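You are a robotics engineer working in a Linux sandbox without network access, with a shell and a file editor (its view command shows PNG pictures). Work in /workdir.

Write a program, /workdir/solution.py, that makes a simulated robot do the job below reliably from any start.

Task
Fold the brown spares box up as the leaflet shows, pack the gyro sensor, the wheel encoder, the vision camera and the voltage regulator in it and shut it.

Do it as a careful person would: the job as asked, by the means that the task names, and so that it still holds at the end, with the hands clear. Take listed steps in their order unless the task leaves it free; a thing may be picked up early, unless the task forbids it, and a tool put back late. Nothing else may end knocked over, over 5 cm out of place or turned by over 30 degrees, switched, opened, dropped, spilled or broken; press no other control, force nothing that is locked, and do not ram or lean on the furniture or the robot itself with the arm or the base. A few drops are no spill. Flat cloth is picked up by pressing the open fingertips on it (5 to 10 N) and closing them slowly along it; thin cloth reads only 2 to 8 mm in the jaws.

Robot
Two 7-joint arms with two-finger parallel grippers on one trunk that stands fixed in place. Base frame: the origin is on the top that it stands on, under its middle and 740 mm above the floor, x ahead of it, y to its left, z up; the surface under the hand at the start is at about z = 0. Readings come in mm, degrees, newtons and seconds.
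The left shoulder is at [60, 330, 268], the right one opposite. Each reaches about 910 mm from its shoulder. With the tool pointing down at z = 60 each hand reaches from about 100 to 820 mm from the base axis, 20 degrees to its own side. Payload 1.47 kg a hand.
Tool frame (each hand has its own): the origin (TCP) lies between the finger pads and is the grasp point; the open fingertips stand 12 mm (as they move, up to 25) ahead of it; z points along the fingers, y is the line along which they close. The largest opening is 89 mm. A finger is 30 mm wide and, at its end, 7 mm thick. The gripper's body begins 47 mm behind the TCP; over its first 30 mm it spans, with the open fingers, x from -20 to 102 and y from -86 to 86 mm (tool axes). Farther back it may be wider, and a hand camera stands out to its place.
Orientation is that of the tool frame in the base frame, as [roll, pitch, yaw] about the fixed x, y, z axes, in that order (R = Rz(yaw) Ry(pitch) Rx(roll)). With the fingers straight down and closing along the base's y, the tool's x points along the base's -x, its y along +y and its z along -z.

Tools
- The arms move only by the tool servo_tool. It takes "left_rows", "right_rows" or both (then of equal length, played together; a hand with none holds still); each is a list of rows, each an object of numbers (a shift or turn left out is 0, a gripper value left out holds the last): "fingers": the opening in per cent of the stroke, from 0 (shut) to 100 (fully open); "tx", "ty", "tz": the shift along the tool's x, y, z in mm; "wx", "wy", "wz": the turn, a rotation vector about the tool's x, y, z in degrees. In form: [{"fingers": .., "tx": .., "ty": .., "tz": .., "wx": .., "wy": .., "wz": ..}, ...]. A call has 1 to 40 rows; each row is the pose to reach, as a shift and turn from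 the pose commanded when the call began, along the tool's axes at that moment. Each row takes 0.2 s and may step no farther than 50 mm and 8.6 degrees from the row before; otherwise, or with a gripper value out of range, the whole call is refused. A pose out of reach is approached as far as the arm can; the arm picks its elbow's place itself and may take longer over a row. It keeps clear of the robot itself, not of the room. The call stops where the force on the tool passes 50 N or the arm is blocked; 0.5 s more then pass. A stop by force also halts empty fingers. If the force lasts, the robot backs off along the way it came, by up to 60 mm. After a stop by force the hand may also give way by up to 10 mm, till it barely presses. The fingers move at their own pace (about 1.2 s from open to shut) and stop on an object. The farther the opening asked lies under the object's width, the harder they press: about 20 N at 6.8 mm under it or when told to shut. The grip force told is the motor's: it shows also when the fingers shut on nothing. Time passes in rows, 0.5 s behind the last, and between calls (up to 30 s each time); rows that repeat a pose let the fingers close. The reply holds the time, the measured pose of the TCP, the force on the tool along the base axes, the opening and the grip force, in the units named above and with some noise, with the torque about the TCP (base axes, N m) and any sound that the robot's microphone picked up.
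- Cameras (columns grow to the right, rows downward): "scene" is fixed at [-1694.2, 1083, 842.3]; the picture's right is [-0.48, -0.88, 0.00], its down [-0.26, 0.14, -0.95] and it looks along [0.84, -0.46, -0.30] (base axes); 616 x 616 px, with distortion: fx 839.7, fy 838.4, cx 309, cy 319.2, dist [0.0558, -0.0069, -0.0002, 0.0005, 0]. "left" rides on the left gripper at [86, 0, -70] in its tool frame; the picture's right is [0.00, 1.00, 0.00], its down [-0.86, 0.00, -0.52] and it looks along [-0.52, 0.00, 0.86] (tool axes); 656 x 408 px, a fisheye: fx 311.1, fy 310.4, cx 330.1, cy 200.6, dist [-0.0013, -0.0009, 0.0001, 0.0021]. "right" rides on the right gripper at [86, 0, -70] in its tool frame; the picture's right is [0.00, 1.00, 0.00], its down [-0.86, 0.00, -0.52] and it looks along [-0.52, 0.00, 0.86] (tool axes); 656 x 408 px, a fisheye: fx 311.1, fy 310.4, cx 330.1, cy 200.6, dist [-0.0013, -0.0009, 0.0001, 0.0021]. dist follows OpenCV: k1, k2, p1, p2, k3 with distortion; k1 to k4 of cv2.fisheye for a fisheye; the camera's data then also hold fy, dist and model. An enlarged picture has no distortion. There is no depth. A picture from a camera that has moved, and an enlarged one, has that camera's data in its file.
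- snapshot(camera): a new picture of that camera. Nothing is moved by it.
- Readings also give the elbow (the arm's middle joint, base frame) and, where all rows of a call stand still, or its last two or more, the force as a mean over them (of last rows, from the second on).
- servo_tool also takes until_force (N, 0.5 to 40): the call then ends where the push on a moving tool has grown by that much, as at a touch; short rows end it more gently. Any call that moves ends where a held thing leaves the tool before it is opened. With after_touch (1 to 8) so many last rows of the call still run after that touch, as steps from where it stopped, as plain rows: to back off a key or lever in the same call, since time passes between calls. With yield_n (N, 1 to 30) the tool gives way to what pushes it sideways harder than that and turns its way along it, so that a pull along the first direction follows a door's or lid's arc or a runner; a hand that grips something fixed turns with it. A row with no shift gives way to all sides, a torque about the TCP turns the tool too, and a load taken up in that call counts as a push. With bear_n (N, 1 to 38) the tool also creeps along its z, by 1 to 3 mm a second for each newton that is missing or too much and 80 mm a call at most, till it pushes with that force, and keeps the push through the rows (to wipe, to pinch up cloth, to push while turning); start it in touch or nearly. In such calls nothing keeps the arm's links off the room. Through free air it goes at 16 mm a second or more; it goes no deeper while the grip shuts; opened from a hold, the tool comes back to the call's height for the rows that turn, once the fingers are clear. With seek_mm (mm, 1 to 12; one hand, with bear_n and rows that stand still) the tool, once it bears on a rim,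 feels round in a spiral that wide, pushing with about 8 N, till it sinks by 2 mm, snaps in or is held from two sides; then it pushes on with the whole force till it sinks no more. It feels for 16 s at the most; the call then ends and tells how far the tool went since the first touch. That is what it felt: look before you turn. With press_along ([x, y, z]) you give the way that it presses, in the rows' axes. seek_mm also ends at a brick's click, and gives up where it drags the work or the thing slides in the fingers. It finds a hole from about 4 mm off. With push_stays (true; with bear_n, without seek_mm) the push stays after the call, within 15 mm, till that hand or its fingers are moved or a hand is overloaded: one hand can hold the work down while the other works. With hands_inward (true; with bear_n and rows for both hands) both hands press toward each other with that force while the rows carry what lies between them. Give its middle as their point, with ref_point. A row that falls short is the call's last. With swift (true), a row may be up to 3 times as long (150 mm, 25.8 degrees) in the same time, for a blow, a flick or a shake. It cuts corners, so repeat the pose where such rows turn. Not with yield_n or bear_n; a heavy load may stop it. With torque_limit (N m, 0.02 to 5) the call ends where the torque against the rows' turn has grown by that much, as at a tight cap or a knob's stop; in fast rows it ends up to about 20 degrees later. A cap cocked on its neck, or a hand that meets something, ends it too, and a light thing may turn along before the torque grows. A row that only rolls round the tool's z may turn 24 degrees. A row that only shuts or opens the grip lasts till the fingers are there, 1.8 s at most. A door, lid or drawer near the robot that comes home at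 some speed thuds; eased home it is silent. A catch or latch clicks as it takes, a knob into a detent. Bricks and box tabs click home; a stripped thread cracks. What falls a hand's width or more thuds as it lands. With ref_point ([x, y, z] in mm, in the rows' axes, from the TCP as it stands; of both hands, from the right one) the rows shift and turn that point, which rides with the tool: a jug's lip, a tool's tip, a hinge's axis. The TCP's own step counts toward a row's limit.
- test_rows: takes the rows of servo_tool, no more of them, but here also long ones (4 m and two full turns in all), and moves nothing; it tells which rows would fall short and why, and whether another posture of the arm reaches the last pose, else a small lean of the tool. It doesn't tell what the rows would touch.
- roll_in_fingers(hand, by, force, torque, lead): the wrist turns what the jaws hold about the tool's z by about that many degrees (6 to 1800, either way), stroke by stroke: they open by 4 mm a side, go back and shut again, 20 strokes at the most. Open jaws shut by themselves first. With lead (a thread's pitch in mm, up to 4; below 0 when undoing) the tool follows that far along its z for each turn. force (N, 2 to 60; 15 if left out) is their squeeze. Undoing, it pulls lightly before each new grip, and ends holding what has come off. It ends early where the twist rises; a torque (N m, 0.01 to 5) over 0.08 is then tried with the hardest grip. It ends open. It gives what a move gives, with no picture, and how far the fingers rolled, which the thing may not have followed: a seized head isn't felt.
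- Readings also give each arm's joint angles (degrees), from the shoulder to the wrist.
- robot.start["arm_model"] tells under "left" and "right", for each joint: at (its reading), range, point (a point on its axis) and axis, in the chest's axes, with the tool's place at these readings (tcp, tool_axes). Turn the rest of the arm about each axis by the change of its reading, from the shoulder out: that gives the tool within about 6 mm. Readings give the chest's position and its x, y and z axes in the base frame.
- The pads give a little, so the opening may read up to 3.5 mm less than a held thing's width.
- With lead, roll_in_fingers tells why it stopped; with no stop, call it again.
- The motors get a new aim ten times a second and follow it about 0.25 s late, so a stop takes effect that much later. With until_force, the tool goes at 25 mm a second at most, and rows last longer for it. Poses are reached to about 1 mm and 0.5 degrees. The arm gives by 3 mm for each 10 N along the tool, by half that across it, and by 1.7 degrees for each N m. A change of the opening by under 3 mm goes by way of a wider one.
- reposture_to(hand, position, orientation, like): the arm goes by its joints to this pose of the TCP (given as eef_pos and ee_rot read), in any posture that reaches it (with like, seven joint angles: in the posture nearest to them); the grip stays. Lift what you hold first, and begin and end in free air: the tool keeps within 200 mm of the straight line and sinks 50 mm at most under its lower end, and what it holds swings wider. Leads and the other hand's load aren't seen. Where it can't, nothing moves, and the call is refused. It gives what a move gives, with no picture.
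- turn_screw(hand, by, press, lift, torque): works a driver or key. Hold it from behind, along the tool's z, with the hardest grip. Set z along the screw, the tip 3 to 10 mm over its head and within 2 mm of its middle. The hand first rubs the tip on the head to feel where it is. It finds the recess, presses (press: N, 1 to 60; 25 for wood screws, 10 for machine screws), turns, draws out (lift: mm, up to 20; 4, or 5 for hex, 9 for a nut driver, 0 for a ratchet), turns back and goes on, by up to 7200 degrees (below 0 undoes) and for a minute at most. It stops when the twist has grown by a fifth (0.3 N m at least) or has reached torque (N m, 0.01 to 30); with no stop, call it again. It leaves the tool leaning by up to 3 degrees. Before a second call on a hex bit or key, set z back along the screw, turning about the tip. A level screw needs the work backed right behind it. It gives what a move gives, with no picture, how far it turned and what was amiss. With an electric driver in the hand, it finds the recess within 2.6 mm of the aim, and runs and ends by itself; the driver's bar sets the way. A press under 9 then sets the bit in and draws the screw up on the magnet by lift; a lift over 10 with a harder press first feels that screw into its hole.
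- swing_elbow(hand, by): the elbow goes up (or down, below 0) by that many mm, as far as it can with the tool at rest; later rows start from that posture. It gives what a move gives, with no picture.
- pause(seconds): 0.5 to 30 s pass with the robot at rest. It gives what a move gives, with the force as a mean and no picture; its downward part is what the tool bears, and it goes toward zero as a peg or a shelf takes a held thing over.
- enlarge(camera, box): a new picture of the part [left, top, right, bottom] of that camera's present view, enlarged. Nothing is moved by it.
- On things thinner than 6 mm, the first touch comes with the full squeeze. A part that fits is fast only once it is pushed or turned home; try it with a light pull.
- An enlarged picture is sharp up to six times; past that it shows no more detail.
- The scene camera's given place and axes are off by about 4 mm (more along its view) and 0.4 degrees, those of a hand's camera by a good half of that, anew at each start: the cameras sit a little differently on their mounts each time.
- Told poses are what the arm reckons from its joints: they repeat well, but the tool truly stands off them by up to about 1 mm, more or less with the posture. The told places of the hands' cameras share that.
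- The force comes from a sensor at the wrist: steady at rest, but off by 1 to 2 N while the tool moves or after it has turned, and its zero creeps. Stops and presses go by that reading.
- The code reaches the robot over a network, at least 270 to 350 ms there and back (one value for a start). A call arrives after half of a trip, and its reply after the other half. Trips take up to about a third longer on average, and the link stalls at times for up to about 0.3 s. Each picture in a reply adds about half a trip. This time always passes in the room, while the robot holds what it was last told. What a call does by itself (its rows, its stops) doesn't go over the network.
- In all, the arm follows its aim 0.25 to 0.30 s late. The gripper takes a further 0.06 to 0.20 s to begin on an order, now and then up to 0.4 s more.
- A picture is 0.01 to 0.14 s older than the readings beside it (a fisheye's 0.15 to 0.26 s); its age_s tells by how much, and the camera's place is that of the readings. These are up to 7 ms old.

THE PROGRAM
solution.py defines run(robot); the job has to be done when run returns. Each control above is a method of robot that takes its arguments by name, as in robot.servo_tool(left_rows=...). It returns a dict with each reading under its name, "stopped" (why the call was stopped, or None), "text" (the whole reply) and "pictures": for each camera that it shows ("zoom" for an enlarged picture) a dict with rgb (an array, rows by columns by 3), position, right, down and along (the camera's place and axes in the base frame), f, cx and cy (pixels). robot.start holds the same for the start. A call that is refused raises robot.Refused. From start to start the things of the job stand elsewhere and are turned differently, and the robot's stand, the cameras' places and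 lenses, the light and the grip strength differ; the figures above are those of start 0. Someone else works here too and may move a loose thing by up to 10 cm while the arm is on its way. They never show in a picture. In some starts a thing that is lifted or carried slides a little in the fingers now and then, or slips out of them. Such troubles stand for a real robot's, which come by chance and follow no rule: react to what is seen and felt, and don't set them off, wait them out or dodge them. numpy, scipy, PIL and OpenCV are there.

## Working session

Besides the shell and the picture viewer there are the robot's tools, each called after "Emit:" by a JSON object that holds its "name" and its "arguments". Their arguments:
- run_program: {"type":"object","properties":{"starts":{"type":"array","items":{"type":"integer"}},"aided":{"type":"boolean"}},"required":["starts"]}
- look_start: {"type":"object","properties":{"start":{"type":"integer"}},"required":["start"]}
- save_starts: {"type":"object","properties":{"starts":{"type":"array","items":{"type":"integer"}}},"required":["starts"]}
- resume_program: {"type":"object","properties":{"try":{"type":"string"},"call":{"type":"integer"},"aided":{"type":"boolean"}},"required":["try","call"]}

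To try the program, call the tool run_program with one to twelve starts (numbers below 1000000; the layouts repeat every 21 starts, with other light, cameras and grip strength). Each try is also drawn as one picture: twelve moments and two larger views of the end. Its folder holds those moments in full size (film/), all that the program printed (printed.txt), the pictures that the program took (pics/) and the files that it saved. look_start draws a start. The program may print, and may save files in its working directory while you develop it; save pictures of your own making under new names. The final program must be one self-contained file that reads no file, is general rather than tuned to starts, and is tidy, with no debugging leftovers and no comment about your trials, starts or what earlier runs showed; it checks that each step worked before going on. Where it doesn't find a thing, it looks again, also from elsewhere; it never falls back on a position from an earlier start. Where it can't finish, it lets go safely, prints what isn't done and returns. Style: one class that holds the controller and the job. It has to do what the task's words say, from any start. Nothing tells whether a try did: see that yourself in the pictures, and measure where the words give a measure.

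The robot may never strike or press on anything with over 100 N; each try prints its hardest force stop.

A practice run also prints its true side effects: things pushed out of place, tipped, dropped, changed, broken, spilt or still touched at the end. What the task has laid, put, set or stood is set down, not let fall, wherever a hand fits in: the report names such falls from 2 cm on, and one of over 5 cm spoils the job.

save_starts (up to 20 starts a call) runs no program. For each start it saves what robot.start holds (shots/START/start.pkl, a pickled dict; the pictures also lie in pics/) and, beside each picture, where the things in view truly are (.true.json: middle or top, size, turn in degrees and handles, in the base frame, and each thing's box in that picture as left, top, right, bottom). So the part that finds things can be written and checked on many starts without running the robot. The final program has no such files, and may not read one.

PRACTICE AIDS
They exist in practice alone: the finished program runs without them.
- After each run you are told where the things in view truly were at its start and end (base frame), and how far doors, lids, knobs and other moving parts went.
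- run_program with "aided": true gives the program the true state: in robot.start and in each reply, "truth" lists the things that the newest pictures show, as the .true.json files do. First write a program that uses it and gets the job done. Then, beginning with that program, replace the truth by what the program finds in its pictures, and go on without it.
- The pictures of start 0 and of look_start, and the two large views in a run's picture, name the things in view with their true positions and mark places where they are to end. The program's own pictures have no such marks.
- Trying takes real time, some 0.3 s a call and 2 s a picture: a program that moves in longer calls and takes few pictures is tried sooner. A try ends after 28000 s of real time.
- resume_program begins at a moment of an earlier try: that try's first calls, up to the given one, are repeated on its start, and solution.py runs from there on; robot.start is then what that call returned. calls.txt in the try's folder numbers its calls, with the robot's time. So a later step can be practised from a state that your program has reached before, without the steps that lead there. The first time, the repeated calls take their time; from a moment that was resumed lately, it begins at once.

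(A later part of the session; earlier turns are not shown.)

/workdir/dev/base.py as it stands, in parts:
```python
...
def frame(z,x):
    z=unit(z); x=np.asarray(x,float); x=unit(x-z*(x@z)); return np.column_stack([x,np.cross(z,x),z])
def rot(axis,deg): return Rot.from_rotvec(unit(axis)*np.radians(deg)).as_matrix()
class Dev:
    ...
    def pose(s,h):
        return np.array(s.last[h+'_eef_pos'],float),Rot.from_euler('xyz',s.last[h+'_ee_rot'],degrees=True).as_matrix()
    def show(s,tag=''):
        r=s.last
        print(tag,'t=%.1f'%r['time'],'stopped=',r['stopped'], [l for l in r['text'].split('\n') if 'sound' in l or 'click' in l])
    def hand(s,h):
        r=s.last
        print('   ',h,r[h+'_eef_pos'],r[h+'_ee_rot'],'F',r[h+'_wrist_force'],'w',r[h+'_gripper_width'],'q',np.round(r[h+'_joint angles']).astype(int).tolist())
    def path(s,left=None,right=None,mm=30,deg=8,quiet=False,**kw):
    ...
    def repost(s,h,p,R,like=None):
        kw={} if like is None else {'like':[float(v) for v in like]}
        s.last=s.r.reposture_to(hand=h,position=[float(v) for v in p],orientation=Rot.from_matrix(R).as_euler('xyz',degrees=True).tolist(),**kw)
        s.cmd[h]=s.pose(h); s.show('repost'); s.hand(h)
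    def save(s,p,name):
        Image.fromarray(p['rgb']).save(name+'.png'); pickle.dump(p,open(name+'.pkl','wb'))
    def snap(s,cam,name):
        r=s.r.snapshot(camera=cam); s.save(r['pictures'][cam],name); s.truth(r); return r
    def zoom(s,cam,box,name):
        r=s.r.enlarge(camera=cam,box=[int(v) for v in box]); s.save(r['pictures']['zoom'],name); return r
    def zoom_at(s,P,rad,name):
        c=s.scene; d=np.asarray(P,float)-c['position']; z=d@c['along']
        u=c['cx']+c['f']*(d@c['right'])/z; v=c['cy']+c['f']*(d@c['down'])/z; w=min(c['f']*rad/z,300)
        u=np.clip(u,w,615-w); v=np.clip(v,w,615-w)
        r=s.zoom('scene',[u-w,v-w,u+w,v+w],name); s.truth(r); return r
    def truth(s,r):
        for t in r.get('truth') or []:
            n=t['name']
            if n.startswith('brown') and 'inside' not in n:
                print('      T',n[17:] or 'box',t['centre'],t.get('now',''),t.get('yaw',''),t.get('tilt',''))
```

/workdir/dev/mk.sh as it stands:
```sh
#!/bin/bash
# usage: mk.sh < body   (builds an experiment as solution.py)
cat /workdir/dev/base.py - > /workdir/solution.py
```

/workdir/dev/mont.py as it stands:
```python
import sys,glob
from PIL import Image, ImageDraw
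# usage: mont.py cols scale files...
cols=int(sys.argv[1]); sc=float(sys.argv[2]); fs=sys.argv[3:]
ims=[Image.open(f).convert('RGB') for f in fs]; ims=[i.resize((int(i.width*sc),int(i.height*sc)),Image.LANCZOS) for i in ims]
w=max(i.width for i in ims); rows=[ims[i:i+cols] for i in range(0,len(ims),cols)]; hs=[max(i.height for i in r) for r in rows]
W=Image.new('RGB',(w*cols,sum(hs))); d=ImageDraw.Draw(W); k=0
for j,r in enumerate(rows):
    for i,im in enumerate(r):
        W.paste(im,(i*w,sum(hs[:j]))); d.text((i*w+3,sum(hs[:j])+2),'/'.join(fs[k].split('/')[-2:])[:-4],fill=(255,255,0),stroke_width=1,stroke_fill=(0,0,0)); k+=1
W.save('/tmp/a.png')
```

View /tmp/a.png

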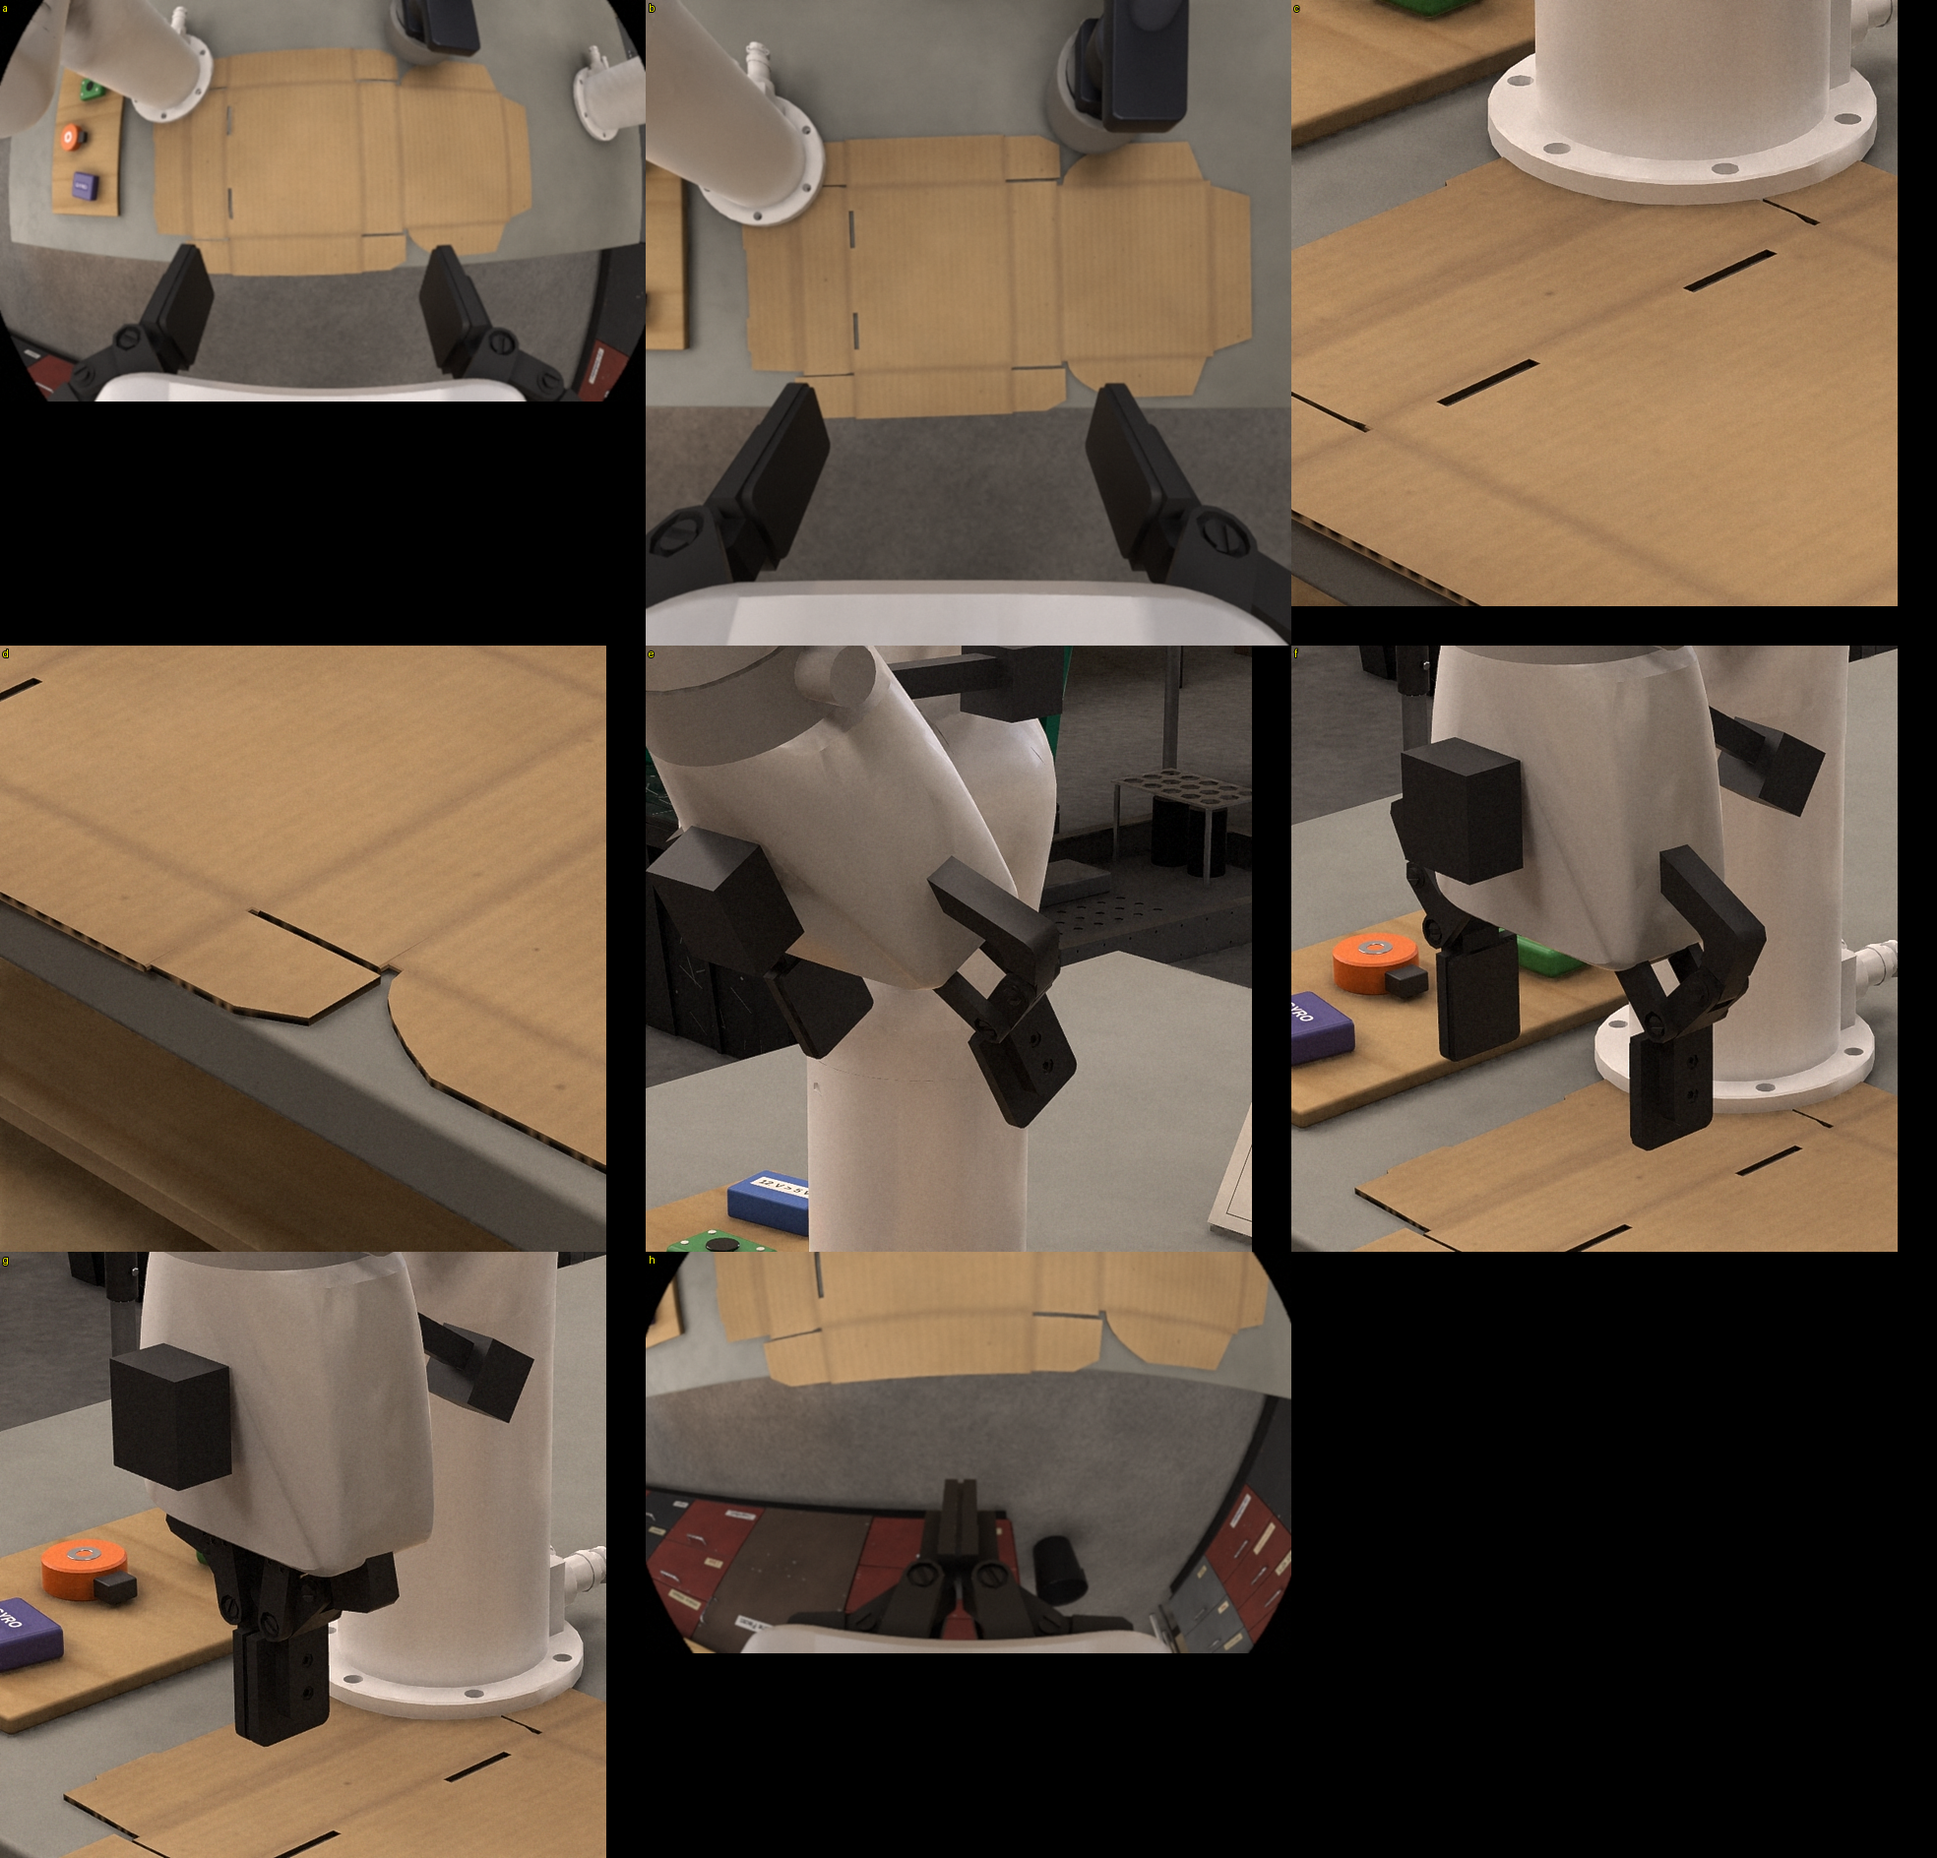

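```bash
cd /workdir && cat > dev/cam.py <<'EOF'
import numpy as np, cv2, pickle, json
from PIL import Image
def load(f):
    if f.endswith('.pkl'): return pickle.load(open(f,'rb'))
    p=json.load(open(f[:-4]+'.json'))
    p={k:(np.array(v) if isinstance(v,list) else v) for k,v in p.items()}; p['rgb']=np.array(Image.open(f).convert('RGB')); return p
def project(p,P):
    d=np.asarray(P,float)-p['position']; x,y,z=d@p['right'],d@p['down'],d@p['along']
    m=p.get('model'); k=p.get('dist')
    if m=='fisheye':
        r=np.hypot(x,y)+1e-9; t=np.arctan2(r,z); t2=t*t; s=t*(1+t2*(k[0]+t2*(k[1]+t2*(k[2]+t2*k[3]))))/r; a,b=x*s,y*s
    else:
        a,b=x/z,y/z
        if m=='radial':
            r2=a*a+b*b; s=1+r2*(k[0]+r2*(k[1]+r2*k[4])); a,b=a*s+2*k[2]*a*b+k[3]*(r2+2*a*a),b*s+k[2]*(r2+2*b*b)+2*k[3]*a*b
    return np.stack([p['cx']+p['f']*a,p['cy']+p.get('fy',p['f'])*b],-1)
def ortho(p,c,yaw,ur,vr,z,s=2):
    u,v=np.meshgrid(np.arange(ur[0],ur[1],1/s),np.arange(vr[1],vr[0],-1/s)); a=np.radians(yaw)
    P=np.stack([c[0]+u*np.cos(a)-v*np.sin(a),c[1]+u*np.sin(a)+v*np.cos(a),0*u+z],-1)
    q=project(p,P).astype(np.float32); return cv2.remap(p['rgb'],q[...,0],q[...,1],cv2.INTER_CUBIC)
def grid(im,ur,vr,s,step=20):
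    im=im.copy(); o=im.copy()
    for u in range(int(np.ceil(ur[0]/step))*step,ur[1],step):
        x=int((u-ur[0])*s); cv2.line(o,(x,0),(x,im.shape[0]),(0,0,255),1)
    for v in range(int(np.ceil(vr[0]/step))*step,vr[1],step):
        y=int((vr[1]-v)*s); cv2.line(o,(0,y),(im.shape[1],y),(0,0,255),1)
    im=cv2.addWeighted(im,.75,o,.25,0)
    for u in range(int(np.ceil(ur[0]/step))*step,ur[1],step): cv2.putText(im,str(u),(int((u-ur[0])*s)+1,12),0,.4,(255,255,0))
    for v in range(int(np.ceil(vr[0]/step))*step,vr[1],step): cv2.putText(im,str(v),(1,int((vr[1]-v)*s)-2),0,.4,(255,255,0))
    return im
EOF
dev/mk.sh <<'EOF'
def run(robot):
    d=Dev(robot); d.scene=robot.start['pictures']['scene']; seen={}
    d.truth=lambda r: seen.update({t['name']:t for t in r['truth']})
    R=frame([0.52,0,-0.854],[1,0,0])
    R=frame([-0.52,0,-0.854],[-1,0,0])
    for i,y in enumerate([90,-40,-170,-290]):
        d.path(left=[([270,y,100],R,None)])
        r=d.zoom('left',[180,20,480,320],'b%d'%i); d.truth(r)
    d.path(left=[([200,-100,200],R,None)])
    d.snap('left','a')
    for P in ([60,50,0],[50,-60,0],[160,130,0],[60,-250,0]): d.zoom_at(P,60,'c')
    json.dump(seen,open('seen.json','w'))
EOF
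```

```text
(no output)
```

Emit:
{"name": "run_program", "arguments": {"starts": [8], "aided": true}}

```text
start 8: the program ran to its end; ended at 18 s after 14 calls; force stops 0; side effects: none; picture: runs/005_start8/film.png
truly, at the start (base frame, mm): brown spares box middle [173.0, -165.0, 2.0], turned 2.0 degrees; gyro sensor middle [203.0, -462.0, 17.0], turned 80.0 degrees; brown spares box inside top [173.0, -163.0, 3.0], turned 2.0 degrees; wheel encoder middle [131.0, -492.0, 17.0], turned 87.0 degrees; vision camera middle [59.0, -462.0, 18.0], turned 94.0 degrees; voltage regulator middle [-13.0, -498.0, 17.0], turned 101.0 degrees; brown spares box right back ear middle [284.0, -56.0, 2.0], turned to 0.0 degrees (shut 90.0, open 0.0); brown spares box right side middle [288.0, -160.0, 2.0], turned to 0.0 degrees (shut 90.0, open 0.0); brown spares box right lid wing middle [270.0, 47.0, 2.0], turned to 0.0 degrees (shut 90.0, open 0.0); brown spares box right front ear middle [292.0, -268.0, 2.0], turned to -0.0 degrees (shut 90.0, open 0.0); spares board middle [95.0, -480.0, 5.0], turned 90.0 degrees; brown spares box back wall middle [169.0, -59.0, 2.0], turned to -0.0 degrees (shut 90.0, open 0.0); brown spares box lid middle [165.0, 40.0, 2.0], turned to 0.0 degrees (shut 90.0, open 0.0); brown spares box front wall middle [177.0, -270.0, 2.0], turned to -0.0 degrees (shut 90.0, open 0.0)
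truly, at the end (base frame, mm): brown spares box middle [173.0, -165.0, 2.0], turned 2.0 degrees; gyro sensor middle [203.0, -462.0, 17.0], turned 80.0 degrees; brown spares box inside top [173.0, -163.0, 3.0], turned 2.0 degrees; wheel encoder middle [131.0, -492.0, 17.0], turned 87.0 degrees; vision camera middle [59.0, -462.0, 18.0], turned 94.0 degrees; voltage regulator middle [-13.0, -498.0, 17.0], turned 101.0 degrees; brown spares box back wall middle [169.0, -59.0, 2.0], turned to -0.0 degrees (shut 90.0, open 0.0); brown spares box right back ear middle [284.0, -56.0, 2.0], turned to 0.0 degrees (shut 90.0, open 0.0); brown spares box right side middle [288.0, -160.0, 2.0], turned to 0.0 degrees (shut 90.0, open 0.0); brown spares box lid middle [165.0, 40.0, 2.0], turned to 0.0 degrees (shut 90.0, open 0.0); brown spares box left back ear middle [54.0, -64.0, 2.0], turned to 0.0 degrees (shut 90.0, open 0.0); brown spares box left side middle [58.0, -169.0, 2.0], turned to 0.0 degrees (shut 90.0, open 0.0); brown spares box right lid wing middle [270.0, 47.0, 2.0], turned to 0.0 degrees (shut 90.0, open 0.0); brown spares box front wall middle [177.0, -270.0, 2.0], turned to -0.0 degrees (shut 90.0, open 0.0); brown spares box right front ear middle [292.0, -268.0, 2.0], turned to -0.0 degrees (shut 90.0, open 0.0); brown spares box left lid wing middle [60.0, 40.0, 2.0], turned to 0.0 degrees (shut 90.0, open 0.0)
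truly, parts that move: brown spares box right back ear turns from 90 (shut) to 0 (open) degrees: 0 at the start, 0 to 0 on the way, 0 at the end; brown spares box right side turns from 90 (shut) to 0 (open) degrees: 0 at the start, 0 to 0 on the way, 0 at the end; brown spares box right lid wing turns from 90 (shut) to 0 (open) degrees: 0 at the start, 0 to 0 on the way, 0 at the end; brown spares box right front ear turns from 90 (shut) to 0 (open) degrees: -0 at the start, -0 to -0 on the way, -0 at the end; brown spares box back wall turns from 90 (shut) to 0 (open) degrees: -0 at the start, -0 to -0 on the way, -0 at the end; brown spares box lid turns from 90 (shut) to 0 (open) degrees: 0 at the start, 0 to 0 on the way, 0 at the end; brown spares box front wall turns from 90 (shut) to 0 (open) degrees: -0 at the start, -0 to -0 on the way, -0 at the end; brown spares box lid flap turns from 90 (shut) to 0 (open) degrees: 0 at the start, 0 to 0 on the way, 0 at the end
path t=3.0 stopped= None []
    left [270.0, 89.4, 100.3] [-180.0, -31.1, -179.9] F [-0.2, 0.1, 0.3] w 88.7 q [32, 3, 5, 137, 19, 67, -155]
path t=5.7 stopped= None []
    left [269.4, -40.2, 100.0] [179.8, -31.1, -180.0] F [-0.2, 0.0, 0.4] w 88.7 q [38, 18, 12, 118, 22, 67, -142]
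path t=8.4 stopped= None []
    left [270.0, -170.6, 100.1] [179.8, -31.1, -180.0] F [0.1, -0.2, 0.0] w 88.7 q [47, 36, 13, 91, 20, 72, -131]
path t=11.0 stopped= None []
    left [270.1, -289.9, 100.4] [179.9, -31.1, -180.0] F [-0.2, -0.3, 0.6] w 88.7 q [56, 62, 14, 46, 15, 87, -119]
path t=14.3 stopped= None []
    left [199.5, -100.1, 199.7] [-179.9, -31.0, 180.0] F [0.0, -0.1, 0.4] w 88.7 q [45, 10, 15, 112, 25, 76, -130]
```

```bash
cd /workdir && python3 -c "
import sys; sys.path.insert(0,'dev')
from cam import *
S=json.load(open('runs/005_start8/seen.json'))
yaw=2.2;a=np.radians(yaw);R=np.array([[np.cos(a),np.sin(a)],[-np.sin(a),np.cos(a)]]);c=np.array([173,-164.6])
for n,t in S.items():
    if 'pivot' in t: print(n[17:],'cen',(R@(t['centre'][:2]-c)).round(1),'piv',(R@(t['pivot'][:2]-c)).round(1),t['pivot'][2],t['axis'],t['shut_open'],[(R@(h[:2]-c)).round(1) for h in t.get('handles',[])])
ur=(-150,150);vr=(-200,340);s=3
out=None
for i,y in enumerate([90,-40,-170,-290]):
    o=ortho(load(f'runs/005_start8/b{i}.pkl'),c,yaw,ur,vr,3,s)
    if out is None: out=o
    else:
        r=int((vr[1]-(y+165+62))*s); out[r:]=o[r:]
Image.fromarray(grid(out,ur,vr,s)).save('/tmp/a.png')
"
```

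```text
right lid wing cen [105.1 207.7] piv [ 86.9 205.4] 2.0 [0.04, -1.0, 0.0] [90.0, 0.0] [array([118.5, 219.2])]
lid cen [-1.000e-01  2.048e+02] piv [-1.000e-01  1.287e+02] 2.0 [1.0, 0.04, 0.0] [90.0, 0.0] []
lid flap cen [  0.5 300.8] piv [  0.8 281.8] 2.0 [1.0, 0.04, 0.0] [90.0, 0.0] [array([  1. , 312.8])]
right back ear cen [115.1 104.3] piv [116.1  78.2] 2.0 [1.0, 0.04, 0.0] [90.0, 0.0] [array([110.9, 124.4])]
back wall cen [1.000e-01 1.057e+02] piv [ 0.1 81.7] 2.0 [1.0, 0.04, 0.0] [90.0, 0.0] []
left lid wing cen [-105.1  208.8] piv [-86.2 205.1] 2.0 [-0.04, 1.0, 0.0] [90.0, 0.0] [array([-117.7,  219.3])]
right side cen [115.1   0.2] piv [92.1  0.1] 2.0 [0.04, -1.0, 0.0] [90.0, 0.0] []
left back ear cen [-115.1  105.1] piv [-115.1   78.1] 2.0 [1.0, 0.04, 0.0] [90.0, 0.0] [array([-105.3,  124.7])]
left side cen [-115.1    0. ] piv [-91.1   0.1] 2.0 [-0.04, 1.0, 0.0] [90.0, 0.0] []
right front ear cen [ 114.9 -107.9] piv [116.1 -78.9] 2.0 [-1.0, -0.04, 0.0] [90.0, 0.0] [array([ 111.1, -130.8])]
front wall cen [  -0.  -105.5] piv [ -0.1 -81.5] 2.0 [-1.0, -0.04, 0.0] [90.0, 0.0] []
wall top cen [-1.000e-01 -1.325e+02] piv [ 1.000e-01 -1.285e+02] 2.0 [-1.0, -0.04, 0.0] [90.0, 0.0] []
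inner wall cen [-1.000e-01 -1.585e+02] piv [  -0.2 -135.5] 2.0 [-1.0, -0.04, 0.0] [90.0, 0.0] [array([   0.3, -173.5])]
left front ear cen [-115.2 -107.1] piv [-116.1  -78. ] 2.0 [-1.0, -0.04, 0.0] [90.0, 0.0] [array([-105.1, -130.5])]
```

View /tmp/a.png

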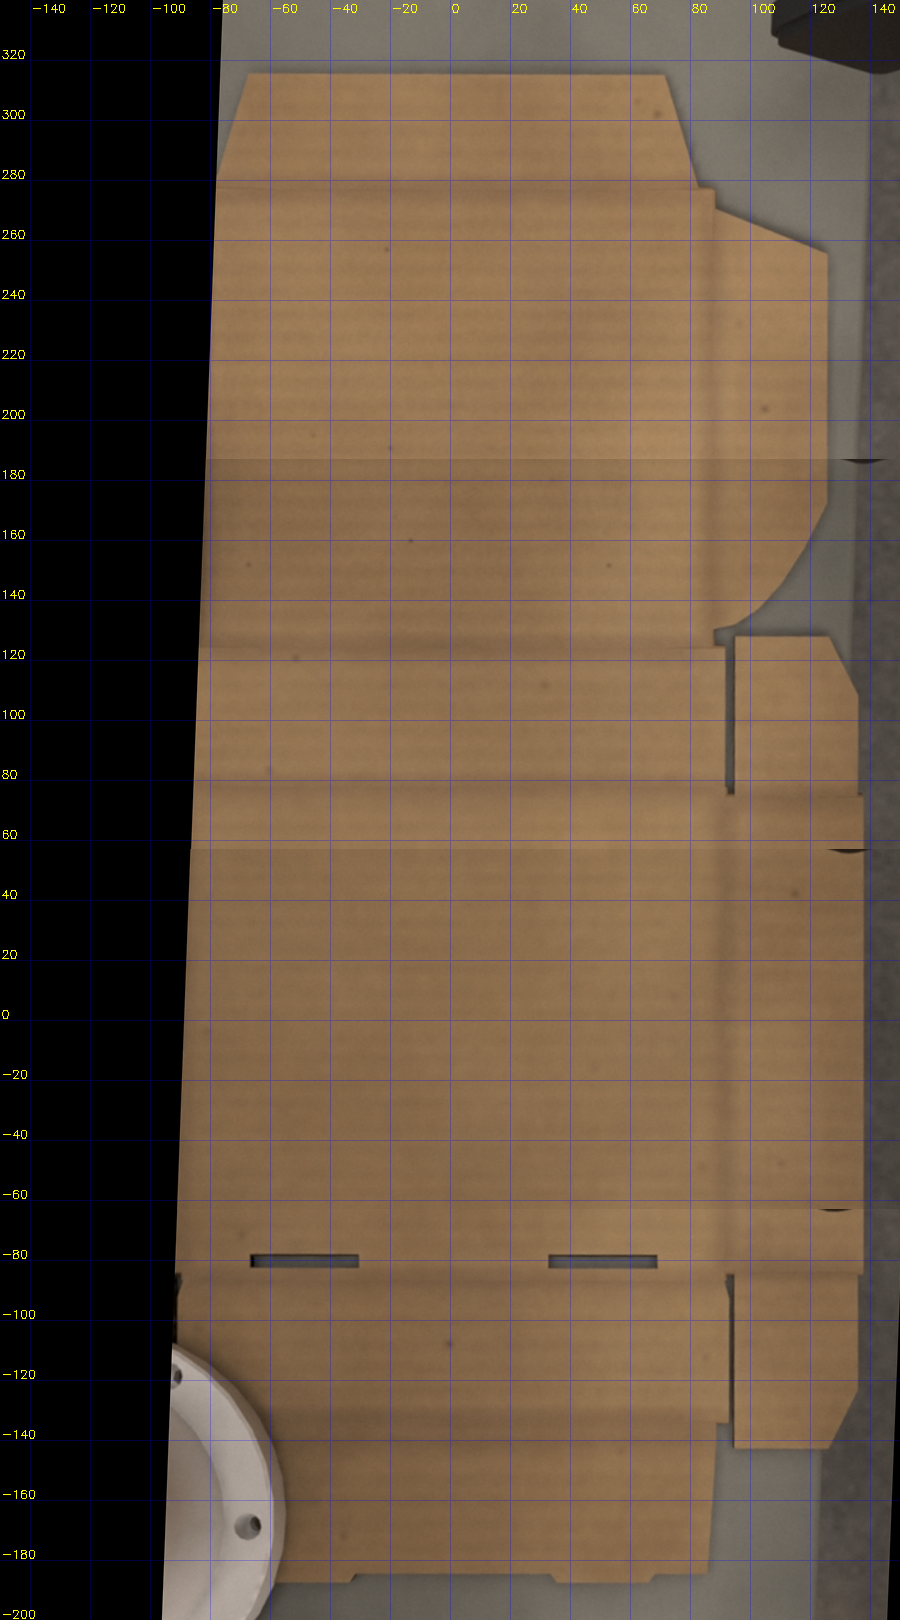

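```bash
cd /workdir
cat >> dev/base.py <<'EOF'
    def setbox(s,c,yaw):
        s.c=np.array([c[0],c[1],0.]); s.Rb=rot([0,0,1],yaw)
    def B(s,u,v,z): return s.c+s.Rb@np.array([u,v,z],float)
    def tip(s,p,z,x,f=None,ahead=25):
        R=s.Rb@frame(z,x); return (s.B(*p)-R[:,2]*ahead,R,f)
    def look(s,name,at=(0,0,30),rad=200):
        if not hasattr(s,'scene'): s.scene=s.r.snapshot(camera='scene')['pictures']['scene']
        t=s.truth; s.truth=lambda r:None
        r=s.zoom_at(s.B(*at),rad,name); s.truth=t; s.brief(r,name); return r
    def brief(s,r,name=''):
        o=[]
        for t in r.get('truth') or []:
            n=t['name']
            if n=='brown spares box': o.insert(0,'box %s y%s t%s'%(t['centre'],t['yaw'],t['tilt']))
            elif 'now' in t and abs(t['now'])>0.5: o.append('%s=%.0f'%(''.join(w[0] for w in n[17:].split()).upper(),t['now']))
        print('  T',name,' '.join(o))
EOF
dev/mk.sh <<'EOF'
def run(robot):
    d=Dev(robot); d.scene=robot.start['pictures']['scene']; d.setbox([173,-164.6],2.2)
    zl,xl=[0,-0.4,-1],[1,0.3,0]
    d.path(left=[d.tip((20,160,200),[0,0,-1],[-1,0,0],0),d.tip((20,160,200),[0,0,-1],[0,-1,0],0),d.tip((0,65,150),zl,xl),d.tip((0,65,15),zl,xl)])
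    d.path(left=[d.tip((0,65,-5),zl,xl)],mm=2,until_force=6)
    d.path(right=[([330,-600,250],frame([0,0,-1],[0,-1,0]),0),d.tip((170,-30,100),[0,0,-1],[0,-1,0])])
    # overhanging edge: friction lift
    d.path(right=[d.tip((146,-30,0),[0,0,-1],[0,-1,0])])
    d.look('a',(110,-30,30),120)
    d.path(right=[d.tip((143,-30,0),[0,0,-1],[0,-1,0])],mm=1)
    for a in (10,20,40,60,90):
        t=np.radians(a)
        d.path(right=[d.tip((91.5+46.5*np.cos(t)+(5 if a<60 else 8.5),-30,min(20,46.5*np.sin(t))),[0,0,-1],[0,-1,0])],mm=4)
        d.look('b%d'%a,(110,-30,30),120)
    d.path(right=[d.tip((160,-30,20),[0,0,-1],[0,-1,0])],mm=8)
    d.look('c',(110,-30,30),120)
    robot.pause(seconds=20)
    d.look('c2',(110,-30,30),120)
EOF
```

```text
(no output)
```

Emit:
{"name": "run_program", "arguments": {"starts": [8], "aided": true}}

```text
start 8: the program ran to its end; ended at 59 s after 21 calls; force stops 0; side effects: spares box is still touched; picture: runs/006_start8/film.png
truly, at the start (base frame, mm): brown spares box middle [173.0, -165.0, 2.0], turned 2.0 degrees; gyro sensor middle [203.0, -462.0, 17.0], turned 80.0 degrees; brown spares box inside top [173.0, -163.0, 3.0], turned 2.0 degrees; wheel encoder middle [131.0, -492.0, 17.0], turned 87.0 degrees; vision camera middle [59.0, -462.0, 18.0], turned 94.0 degrees; voltage regulator middle [-13.0, -498.0, 17.0], turned 101.0 degrees; brown spares box right back ear middle [284.0, -56.0, 2.0], turned to 0.0 degrees (shut 90.0, open 0.0); brown spares box right side middle [288.0, -160.0, 2.0], turned to 0.0 degrees (shut 90.0, open 0.0); brown spares box right lid wing middle [270.0, 47.0, 2.0], turned to 0.0 degrees (shut 90.0, open 0.0); brown spares box right front ear middle [292.0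, -268.0, 2.0], turned to -0.0 degrees (shut 90.0, open 0.0); spares board middle [95.0, -480.0, 5.0], turned 90.0 degrees; brown spares box back wall middle [169.0, -59.0, 2.0], turned to -0.0 degrees (shut 90.0, open 0.0); brown spares box lid middle [165.0, 40.0, 2.0], turned to 0.0 degrees (shut 90.0, open 0.0); brown spares box front wall middle [177.0, -270.0, 2.0], turned to -0.0 degrees (shut 90.0, open 0.0)
truly, at the end (base frame, mm): brown spares box middle [173.0, -165.0, 2.0], turned 2.0 degrees; gyro sensor middle [203.0, -462.0, 17.0], turned 80.0 degrees; brown spares box inside top [173.0, -163.0, 3.0], turned 2.0 degrees; vision camera middle [59.0, -462.0, 18.0], turned 94.0 degrees; voltage regulator middle [-13.0, -498.0, 17.0], turned 101.0 degrees; brown spares box back wall middle [169.0, -60.0, 2.0], turned to 0.0 degrees (shut 90.0, open 0.0); brown spares box right side middle [288.0, -161.0, 2.0], turned to 0.0 degrees (shut 90.0, open 0.0); brown spares box right front ear middle [292.0, -268.0, 2.0], turned to 0.0 degrees (shut 90.0, open 0.0); brown spares box left back ear middle [54.0, -65.0, 2.0], turned to 0.0 degrees (shut 90.0, open 0.0); brown spares box right back ear middle [284.0, -56.0, 2.0], turned to 0.0 degrees (shut 90.0, open 0.0); brown spares box lid middle [166.0, 40.0, 2.0], turned to -0.0 degrees (shut 90.0, open 0.0); brown spares box left side middle [58.0, -169.0, 2.0], turned to 0.0 degrees (shut 90.0, open 0.0); brown spares box left lid wing middle [61.0, 39.0, 2.0], turned to 0.0 degrees (shut 90.0, open 0.0); brown spares box right lid wing middle [271.0, 47.0, 2.0], turned to 0.0 degrees (shut 90.0, open 0.0); brown spares box front wall middle [177.0, -270.0, 2.0], turned to -0.0 degrees (shut 90.0, open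 0.0); brown spares box wall top middle [178.0, -297.0, 2.0], turned to 0.0 degrees (shut 90.0, open 0.0)
truly, parts that move: brown spares box right back ear turns from 90 (shut) to 0 (open) degrees: 0 at the start, 0 to 0 on the way, 0 at the end; brown spares box right side turns from 90 (shut) to 0 (open) degrees: 0 at the start, 0 to 0 on the way, 0 at the end; brown spares box right lid wing turns from 90 (shut) to 0 (open) degrees: 0 at the start, 0 to 0 on the way, 0 at the end; brown spares box right front ear turns from 90 (shut) to 0 (open) degrees: -0 at the start, -0 to -0 on the way, 0 at the end; brown spares box back wall turns from 90 (shut) to 0 (open) degrees: -0 at the start, -0 to -0 on the way, 0 at the end; brown spares box lid turns from 90 (shut) to 0 (open) degrees: 0 at the start, 0 to 0 on the way, -0 at the end; brown spares box front wall turns from 90 (shut) to 0 (open) degrees: -0 at the start, -0 to -0 on the way, -0 at the end; brown spares box left back ear turns from 90 (shut) to 0 (open) degrees: 0 at the start, 0 to 0 on the way, 0 at the end
path t=9.9 stopped= None []
    left [169.7, -90.7, 37.7] [158.9, 5.7, 16.7] F [-0.5, -0.5, 0.1] w 0.0 q [42, 12, 31, 153, -1, -5, 89]
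   !! left off by 10.3
path t=12.4 stopped= stopped in row 8 (left hand): the force on the tool changed by as much as was asked; the commanded pose now lies on the row's line, as far along as the tool got []
    left [170.2, -91.1, 28.5] [158.8, 5.6, 16.7] F [-0.3, 0.0, 1.9] w 0.0 q [46, 14, 26, 153, 0, -7, 89]
path t=18.8 stopped= None []
    right [343.7, -187.6, 125.1] [179.9, 0.1, -88.0] F [0.0, -2.9, 1.4] w 0.0 q [-23, -31, 50, 154, 31, 51, 90]
path t=20.5 stopped= None []
    right [319.6, -189.4, 24.8] [179.9, 0.1, -88.0] F [0.0, -2.4, 1.4] w 0.0 q [-33, -11, 67, 163, 27, 23, 97]
  T a box [173.0, -165.0, 2.0] y2.0 t0
path t=22.7 stopped= None []
    right [317.7, -188.6, 25.6] [-180.0, 0.1, -88.0] F [1.0, -2.3, 3.4] w 0.0 q [-31, -12, 67, 164, 28, 24, 97]
path t=24.2 stopped= None []
    right [315.9, -188.8, 33.0] [-180.0, 0.1, -88.0] F [-0.1, -2.7, 1.0] w 0.0 q [-29, -16, 66, 164, 33, 27, 94]
  T b10 box [173.0, -165.0, 2.0] y2.0 t0
path t=26.4 stopped= None []
    right [314.0, -188.7, 41.3] [-180.0, 0.1, -88.0] F [0.1, -2.7, 1.0] w 0.0 q [-26, -19, 63, 164, 35, 30, 92]
  T b20 box [173.0, -165.0, 2.0] y2.0 t0
path t=28.6 stopped= None []
    right [305.8, -190.1, 45.6] [-180.0, 0.1, -88.0] F [0.1, -2.7, 1.4] w 0.0 q [-22, -22, 61, 165, 38, 32, 91]
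  T b40 box [173.0, -165.0, 2.0] y2.0 t0
path t=31.0 stopped= None []
    right [297.0, -190.4, 45.5] [-180.0, 0.1, -88.0] F [0.1, -2.9, 1.1] w 0.0 q [-20, -24, 60, 166, 40, 33, 91]
  T b60 box [173.0, -165.0, 2.0] y2.0 t0
path t=33.9 stopped= None []
    right [274.3, -190.9, 45.1] [-180.0, 0.1, -88.0] F [-0.1, -2.5, 1.4] w 0.0 q [-13, -29, 58, 169, 44, 36, 91]
  T b90 box [173.0, -165.0, 2.0] y2.0 t0
path t=37.2 stopped= None []
    right [333.8, -188.3, 45.1] [179.9, 0.2, -88.0] F [-0.2, -2.3, 1.5] w 0.0 q [-31, -16, 64, 160, 30, 30, 94]
  T c box [173.0, -165.0, 2.0] y2.0 t0
  T c2 box [173.0, -165.0, 2.0] y2.0 t0
```

```bash
cd /workdir/runs/006_start8 && python3 /workdir/dev/mont.py 2 1 a.png b10.png; cat calls.txt | head -8
```

```text
1 8.8 s servo_tool
2 9.9 s servo_tool
3 12.4 s servo_tool
4 18.8 s servo_tool
5 20.5 s servo_tool
6 20.8 s enlarge
7 22.7 s servo_tool
8 24.2 s servo_tool
```

View /tmp/a.png

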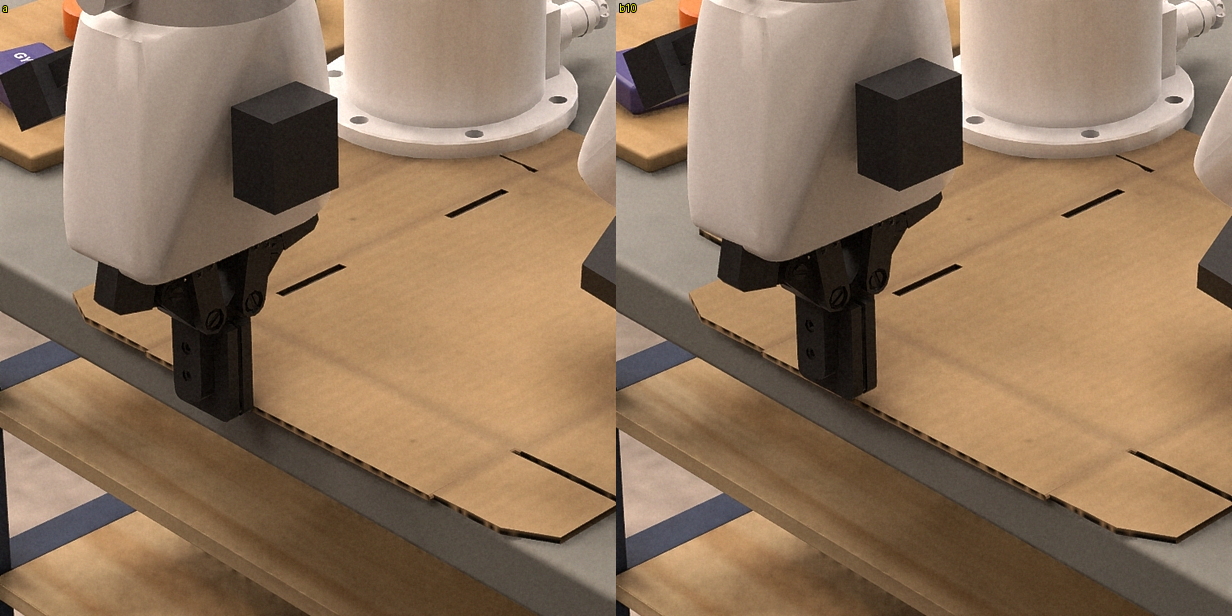

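```bash
cd /workdir && python3 - <<'EOF'
s=open('dev/base.py').read()
s=s.replace("""print(tag,'t=%.1f'%r['time'],'stopped=',r['stopped'], [l for l in r['text'].split('\\n') if 'sound' in l or 'click' in l])""","""x=[l for l in r['text'].split('\\n') if 'sound' in l or 'click' in l]
        if r['stopped'] or x: print(tag,'t=%.1f'%r['time'],(r['stopped'] or '')[:110],x)""")
s=s.replace("""print('   ',h,r[h+'_eef_pos'],r[h+'_ee_rot'],'F',r[h+'_wrist_force'],'w',r[h+'_gripper_width'],'q',np.round(r[h+'_joint angles']).astype(int).tolist())""","""p,R=s.pose(h)
        if not hasattr(s,'c'): s.setbox([0,0],0)
        print(' %.0f'%r['time'],h[0],'tip',s.Rb.T@(p+25*R[:,2]-s.c),'F',s.Rb.T@r[h+'_wrist_force'],'w',r[h+'_gripper_width'],'q',','.join('%d'%v for v in r[h+'_joint angles']))""")
open('dev/base.py','w').write(s)
EOF
dev/mk.sh <<'EOF'
def run(robot):
    d=Dev(robot); d.setbox([173,-164.6],2.2)
    p,R=d.cmd['left']; d.path(left=[(p-[0,0,3],R,None)],mm=1)
    z,x=[-0.6,0,-0.8],[0,-1,0]
    d.path(right=[d.tip((160,-30,5),z,x),d.tip((150,-30,-16),z,x),d.tip((134,-30,-16),z,x)])
    d.path(right=[d.tip((133,-30,8),z,x),(None,None,None),(None,None,None),(None,None,None)],mm=4)
    d.look('a',(110,-30,30),120)
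    d.path(right=[d.tip((120,-30,10),z,x),(None,None,None),(None,None,None),(None,None,None)],mm=4)
    d.look('b',(110,-30,30),120)
    def arc(a,r=36,o=7):
        t=np.radians(a); return d.tip((91.5+r*np.cos(t)+o*np.sin(t),-30,1.5+r*np.sin(t)-o*np.cos(t)),z,x)
    for a in (70,90,110,130):
        d.path(right=[arc(b) for b in range(50,a+1,10)]+[(None,None,None)]*3,mm=6)
        d.look('c%d'%a,(110,-30,30),120)
        d.path(right=[arc(b) for b in range(a,29,-10)]+[(None,None,None)]*3,mm=6)
        d.look('d%d'%a,(110,-30,30),120)
    robot.pause(seconds=20)
    d.look('e',(110,-30,30),120)
EOF
```

```text
(no output)
```

Emit:
{"name": "resume_program", "arguments": {"try": "006_start8", "call": 5, "aided": true}}

```text
start 8: the program ran to its end; ended at 93 s after 25 calls; force stops 0; side effects: spares box is still touched; picture: runs/007_start8/film.png
truly, at the start (base frame, mm): brown spares box middle [173.0, -165.0, 2.0], turned 2.0 degrees; gyro sensor middle [203.0, -462.0, 17.0], turned 80.0 degrees; brown spares box inside top [173.0, -163.0, 3.0], turned 2.0 degrees; wheel encoder middle [131.0, -492.0, 17.0], turned 87.0 degrees; vision camera middle [59.0, -462.0, 18.0], turned 94.0 degrees; voltage regulator middle [-13.0, -498.0, 17.0], turned 101.0 degrees; brown spares box right back ear middle [284.0, -56.0, 2.0], turned to 0.0 degrees (shut 90.0, open 0.0); brown spares box right side middle [288.0, -160.0, 2.0], turned to 0.0 degrees (shut 90.0, open 0.0); brown spares box right lid wing middle [270.0, 47.0, 2.0], turned to 0.0 degrees (shut 90.0, open 0.0); brown spares box right front ear middle [292.0, -268.0, 2.0], turned to -0.0 degrees (shut 90.0, open 0.0); spares board middle [95.0, -480.0, 5.0], turned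 90.0 degrees; brown spares box back wall middle [169.0, -59.0, 2.0], turned to -0.0 degrees (shut 90.0, open 0.0); brown spares box lid middle [165.0, 40.0, 2.0], turned to 0.0 degrees (shut 90.0, open 0.0); brown spares box front wall middle [177.0, -270.0, 2.0], turned to -0.0 degrees (shut 90.0, open 0.0)
truly, at the end (base frame, mm): brown spares box middle [161.0, -164.0, 2.0], turned -4.0 degrees; gyro sensor middle [203.0, -462.0, 17.0], turned 80.0 degrees; brown spares box inside top [161.0, -162.0, 3.0], turned -4.0 degrees; wheel encoder middle [131.0, -492.0, 17.0], turned 87.0 degrees; vision camera middle [59.0, -462.0, 18.0], turned 94.0 degrees; voltage regulator middle [-13.0, -498.0, 17.0], turned 101.0 degrees; brown spares box back wall middle [168.0, -59.0, 2.0], turned to 0.1 degrees (shut 90.0, open 0.0); brown spares box right side middle [272.0, -171.0, 14.0], turned to 32.3 degrees (shut 90.0, open 0.0); brown spares box right front ear middle [265.0, -279.0, 14.0], turned to -0.0 degrees (shut 90.0, open 0.0); brown spares box right back ear middle [279.0, -67.0, 15.0], turned to 1.2 degrees (shut 90.0, open 0.0); brown spares box left back ear middle [53.0, -52.0, 2.0], turned to 1.3 degrees (shut 90.0, open 0.0); brown spares box lid middle [175.0, 41.0, 2.0], turned to -0.0 degrees (shut 90.0, open 0.0); brown spares box left side middle [46.0, -156.0, 2.0], turned to 0.1 degrees (shut 90.0, open 0.0); brown spares box right lid wing middle [280.0, 37.0, 2.0], turned to 0.0 degrees (shut 90.0, open 0.0); brown spares box left lid wing middle [70.0, 51.0, 2.0], turned to 0.3 degrees (shut 90.0, open 0.0); brown spares box front wall middle [154.0, -269.0, 2.0], turned to 0.3 degrees (shut 90.0, open 0.0)
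truly, parts that move: brown spares box right back ear turns from 90 (shut) to 0 (open) degrees: 0 at the start, 0 to 6.7 on the way, 1.2 at the end; brown spares box right side turns from 90 (shut) to 0 (open) degrees: 0 at the start, 0 to 64.6 on the way, 32.3 at the end; brown spares box right lid wing turns from 90 (shut) to 0 (open) degrees: 0 at the start, 0 to 0 on the way, 0 at the end; brown spares box right front ear turns from 90 (shut) to 0 (open) degrees: -0 at the start, -0 to -0 on the way, -0 at the end; brown spares box back wall turns from 90 (shut) to 0 (open) degrees: -0 at the start, -0 to 7.9 on the way, 0.1 at the end; brown spares box lid turns from 90 (shut) to 0 (open) degrees: 0 at the start, -0.1 to 0.2 on the way, -0 at the end; brown spares box front wall turns from 90 (shut) to 0 (open) degrees: -0 at the start, -2.2 to 0.4 on the way, 0.3 at the end; brown spares box left back ear turns from 90 (shut) to 0 (open) degrees: 0 at the start, 0 to 7.4 on the way, 1.3 at the end
 22 l tip [-0.1 64.4  4.6] F [0.2 1.6 6.7] w 0.0 q 47,14,25,153,0,-7,88
 24 r tip [137.1 -30.2 -16.2] F [ 3.6 -3.4  1.4] w 0.0 q -31,34,51,132,-16,62,123
 27 r tip [134.2 -30.2   7.3] F [ 2.3 -3.2 -0.9] w 0.0 q -34,30,54,132,-12,65,121
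  T a box [168.0, -165.0, 13.0] y0.0 t8 BW=8 RS=14 RBE=7 LBE=7 FW=-2
 31 r tip [125.5 -31.9  10.7] F [ 7.7 -6.6  0.4] w 0.0 q -35,28,56,135,-11,64,120
  T b box [162.0, -164.0, 12.0] y-2.0 t8 BW=8 RS=20 RBE=6 LBE=7 FW=-2
 34 r tip [111.5 -29.9  31.9] F [ 1.8 -3.1 -1.8] w 0.0 q -40,23,61,137,-7,66,118
  T c70 box [162.0, -165.0, 12.0] y-2.0 t7 BW=7 RS=51 RBE=2 LBE=7 FW=-2
 38 r tip [126.5 -29.8  14.1] F [-0.3 -2.5  2.2] w 0.0 q -35,28,56,134,-11,65,120
  T d70 box [163.0, -165.0, 2.0] y-2.0 t0 RS=26 RBE=1 LBE=1
 43 r tip [100.9 -30.3  38. ] F [ 3.7 -4.2  1.7] w 0.0 q -43,19,64,139,-4,66,117
  T c90 box [160.0, -164.0, 3.0] y-4.0 t1 BW=1 RS=65 RBE=1 LBE=1
 48 r tip [126.4 -29.7  14. ] F [-0.5 -2.9  2.4] w 0.0 q -35,28,56,134,-11,65,120
  T d90 box [160.0, -164.0, 2.0] y-4.0 t0 RS=33 RBE=1 LBE=1
 53 r tip [ 86.5 -29.6  37.7] F [-0.2 -2.6  2.2] w 0.0 q -45,17,67,142,-2,65,115
  T c110 box [161.0, -164.0, 2.0] y-4.0 t0 RS=33 RBE=1 LBE=1
 58 r tip [126.5 -29.3  14.2] F [-0.3 -2.5  2.2] w 0.0 q -35,28,56,134,-11,65,120
  T d110 box [161.0, -164.0, 2.0] y-4.0 t0 RS=33 RBE=1 LBE=1
 65 r tip [ 74.1 -29.7  33.4] F [-0.1 -2.4  2.4] w 0.0 q -46,16,69,144,-1,63,115
  T c130 box [161.0, -164.0, 2.0] y-4.0 t0 RS=33 RBE=1 LBE=1
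 71 r tip [126.9 -29.7  13.6] F [-0.2 -2.3  2.4] w 0.0 q -35,28,55,134,-11,65,120
  T d130 box [161.0, -164.0, 2.0] y-4.0 t0 RS=32 RBE=1 LBE=1
  T e box [161.0, -164.0, 2.0] y-4.0 t0 RS=32 RBE=1 LBE=1
```

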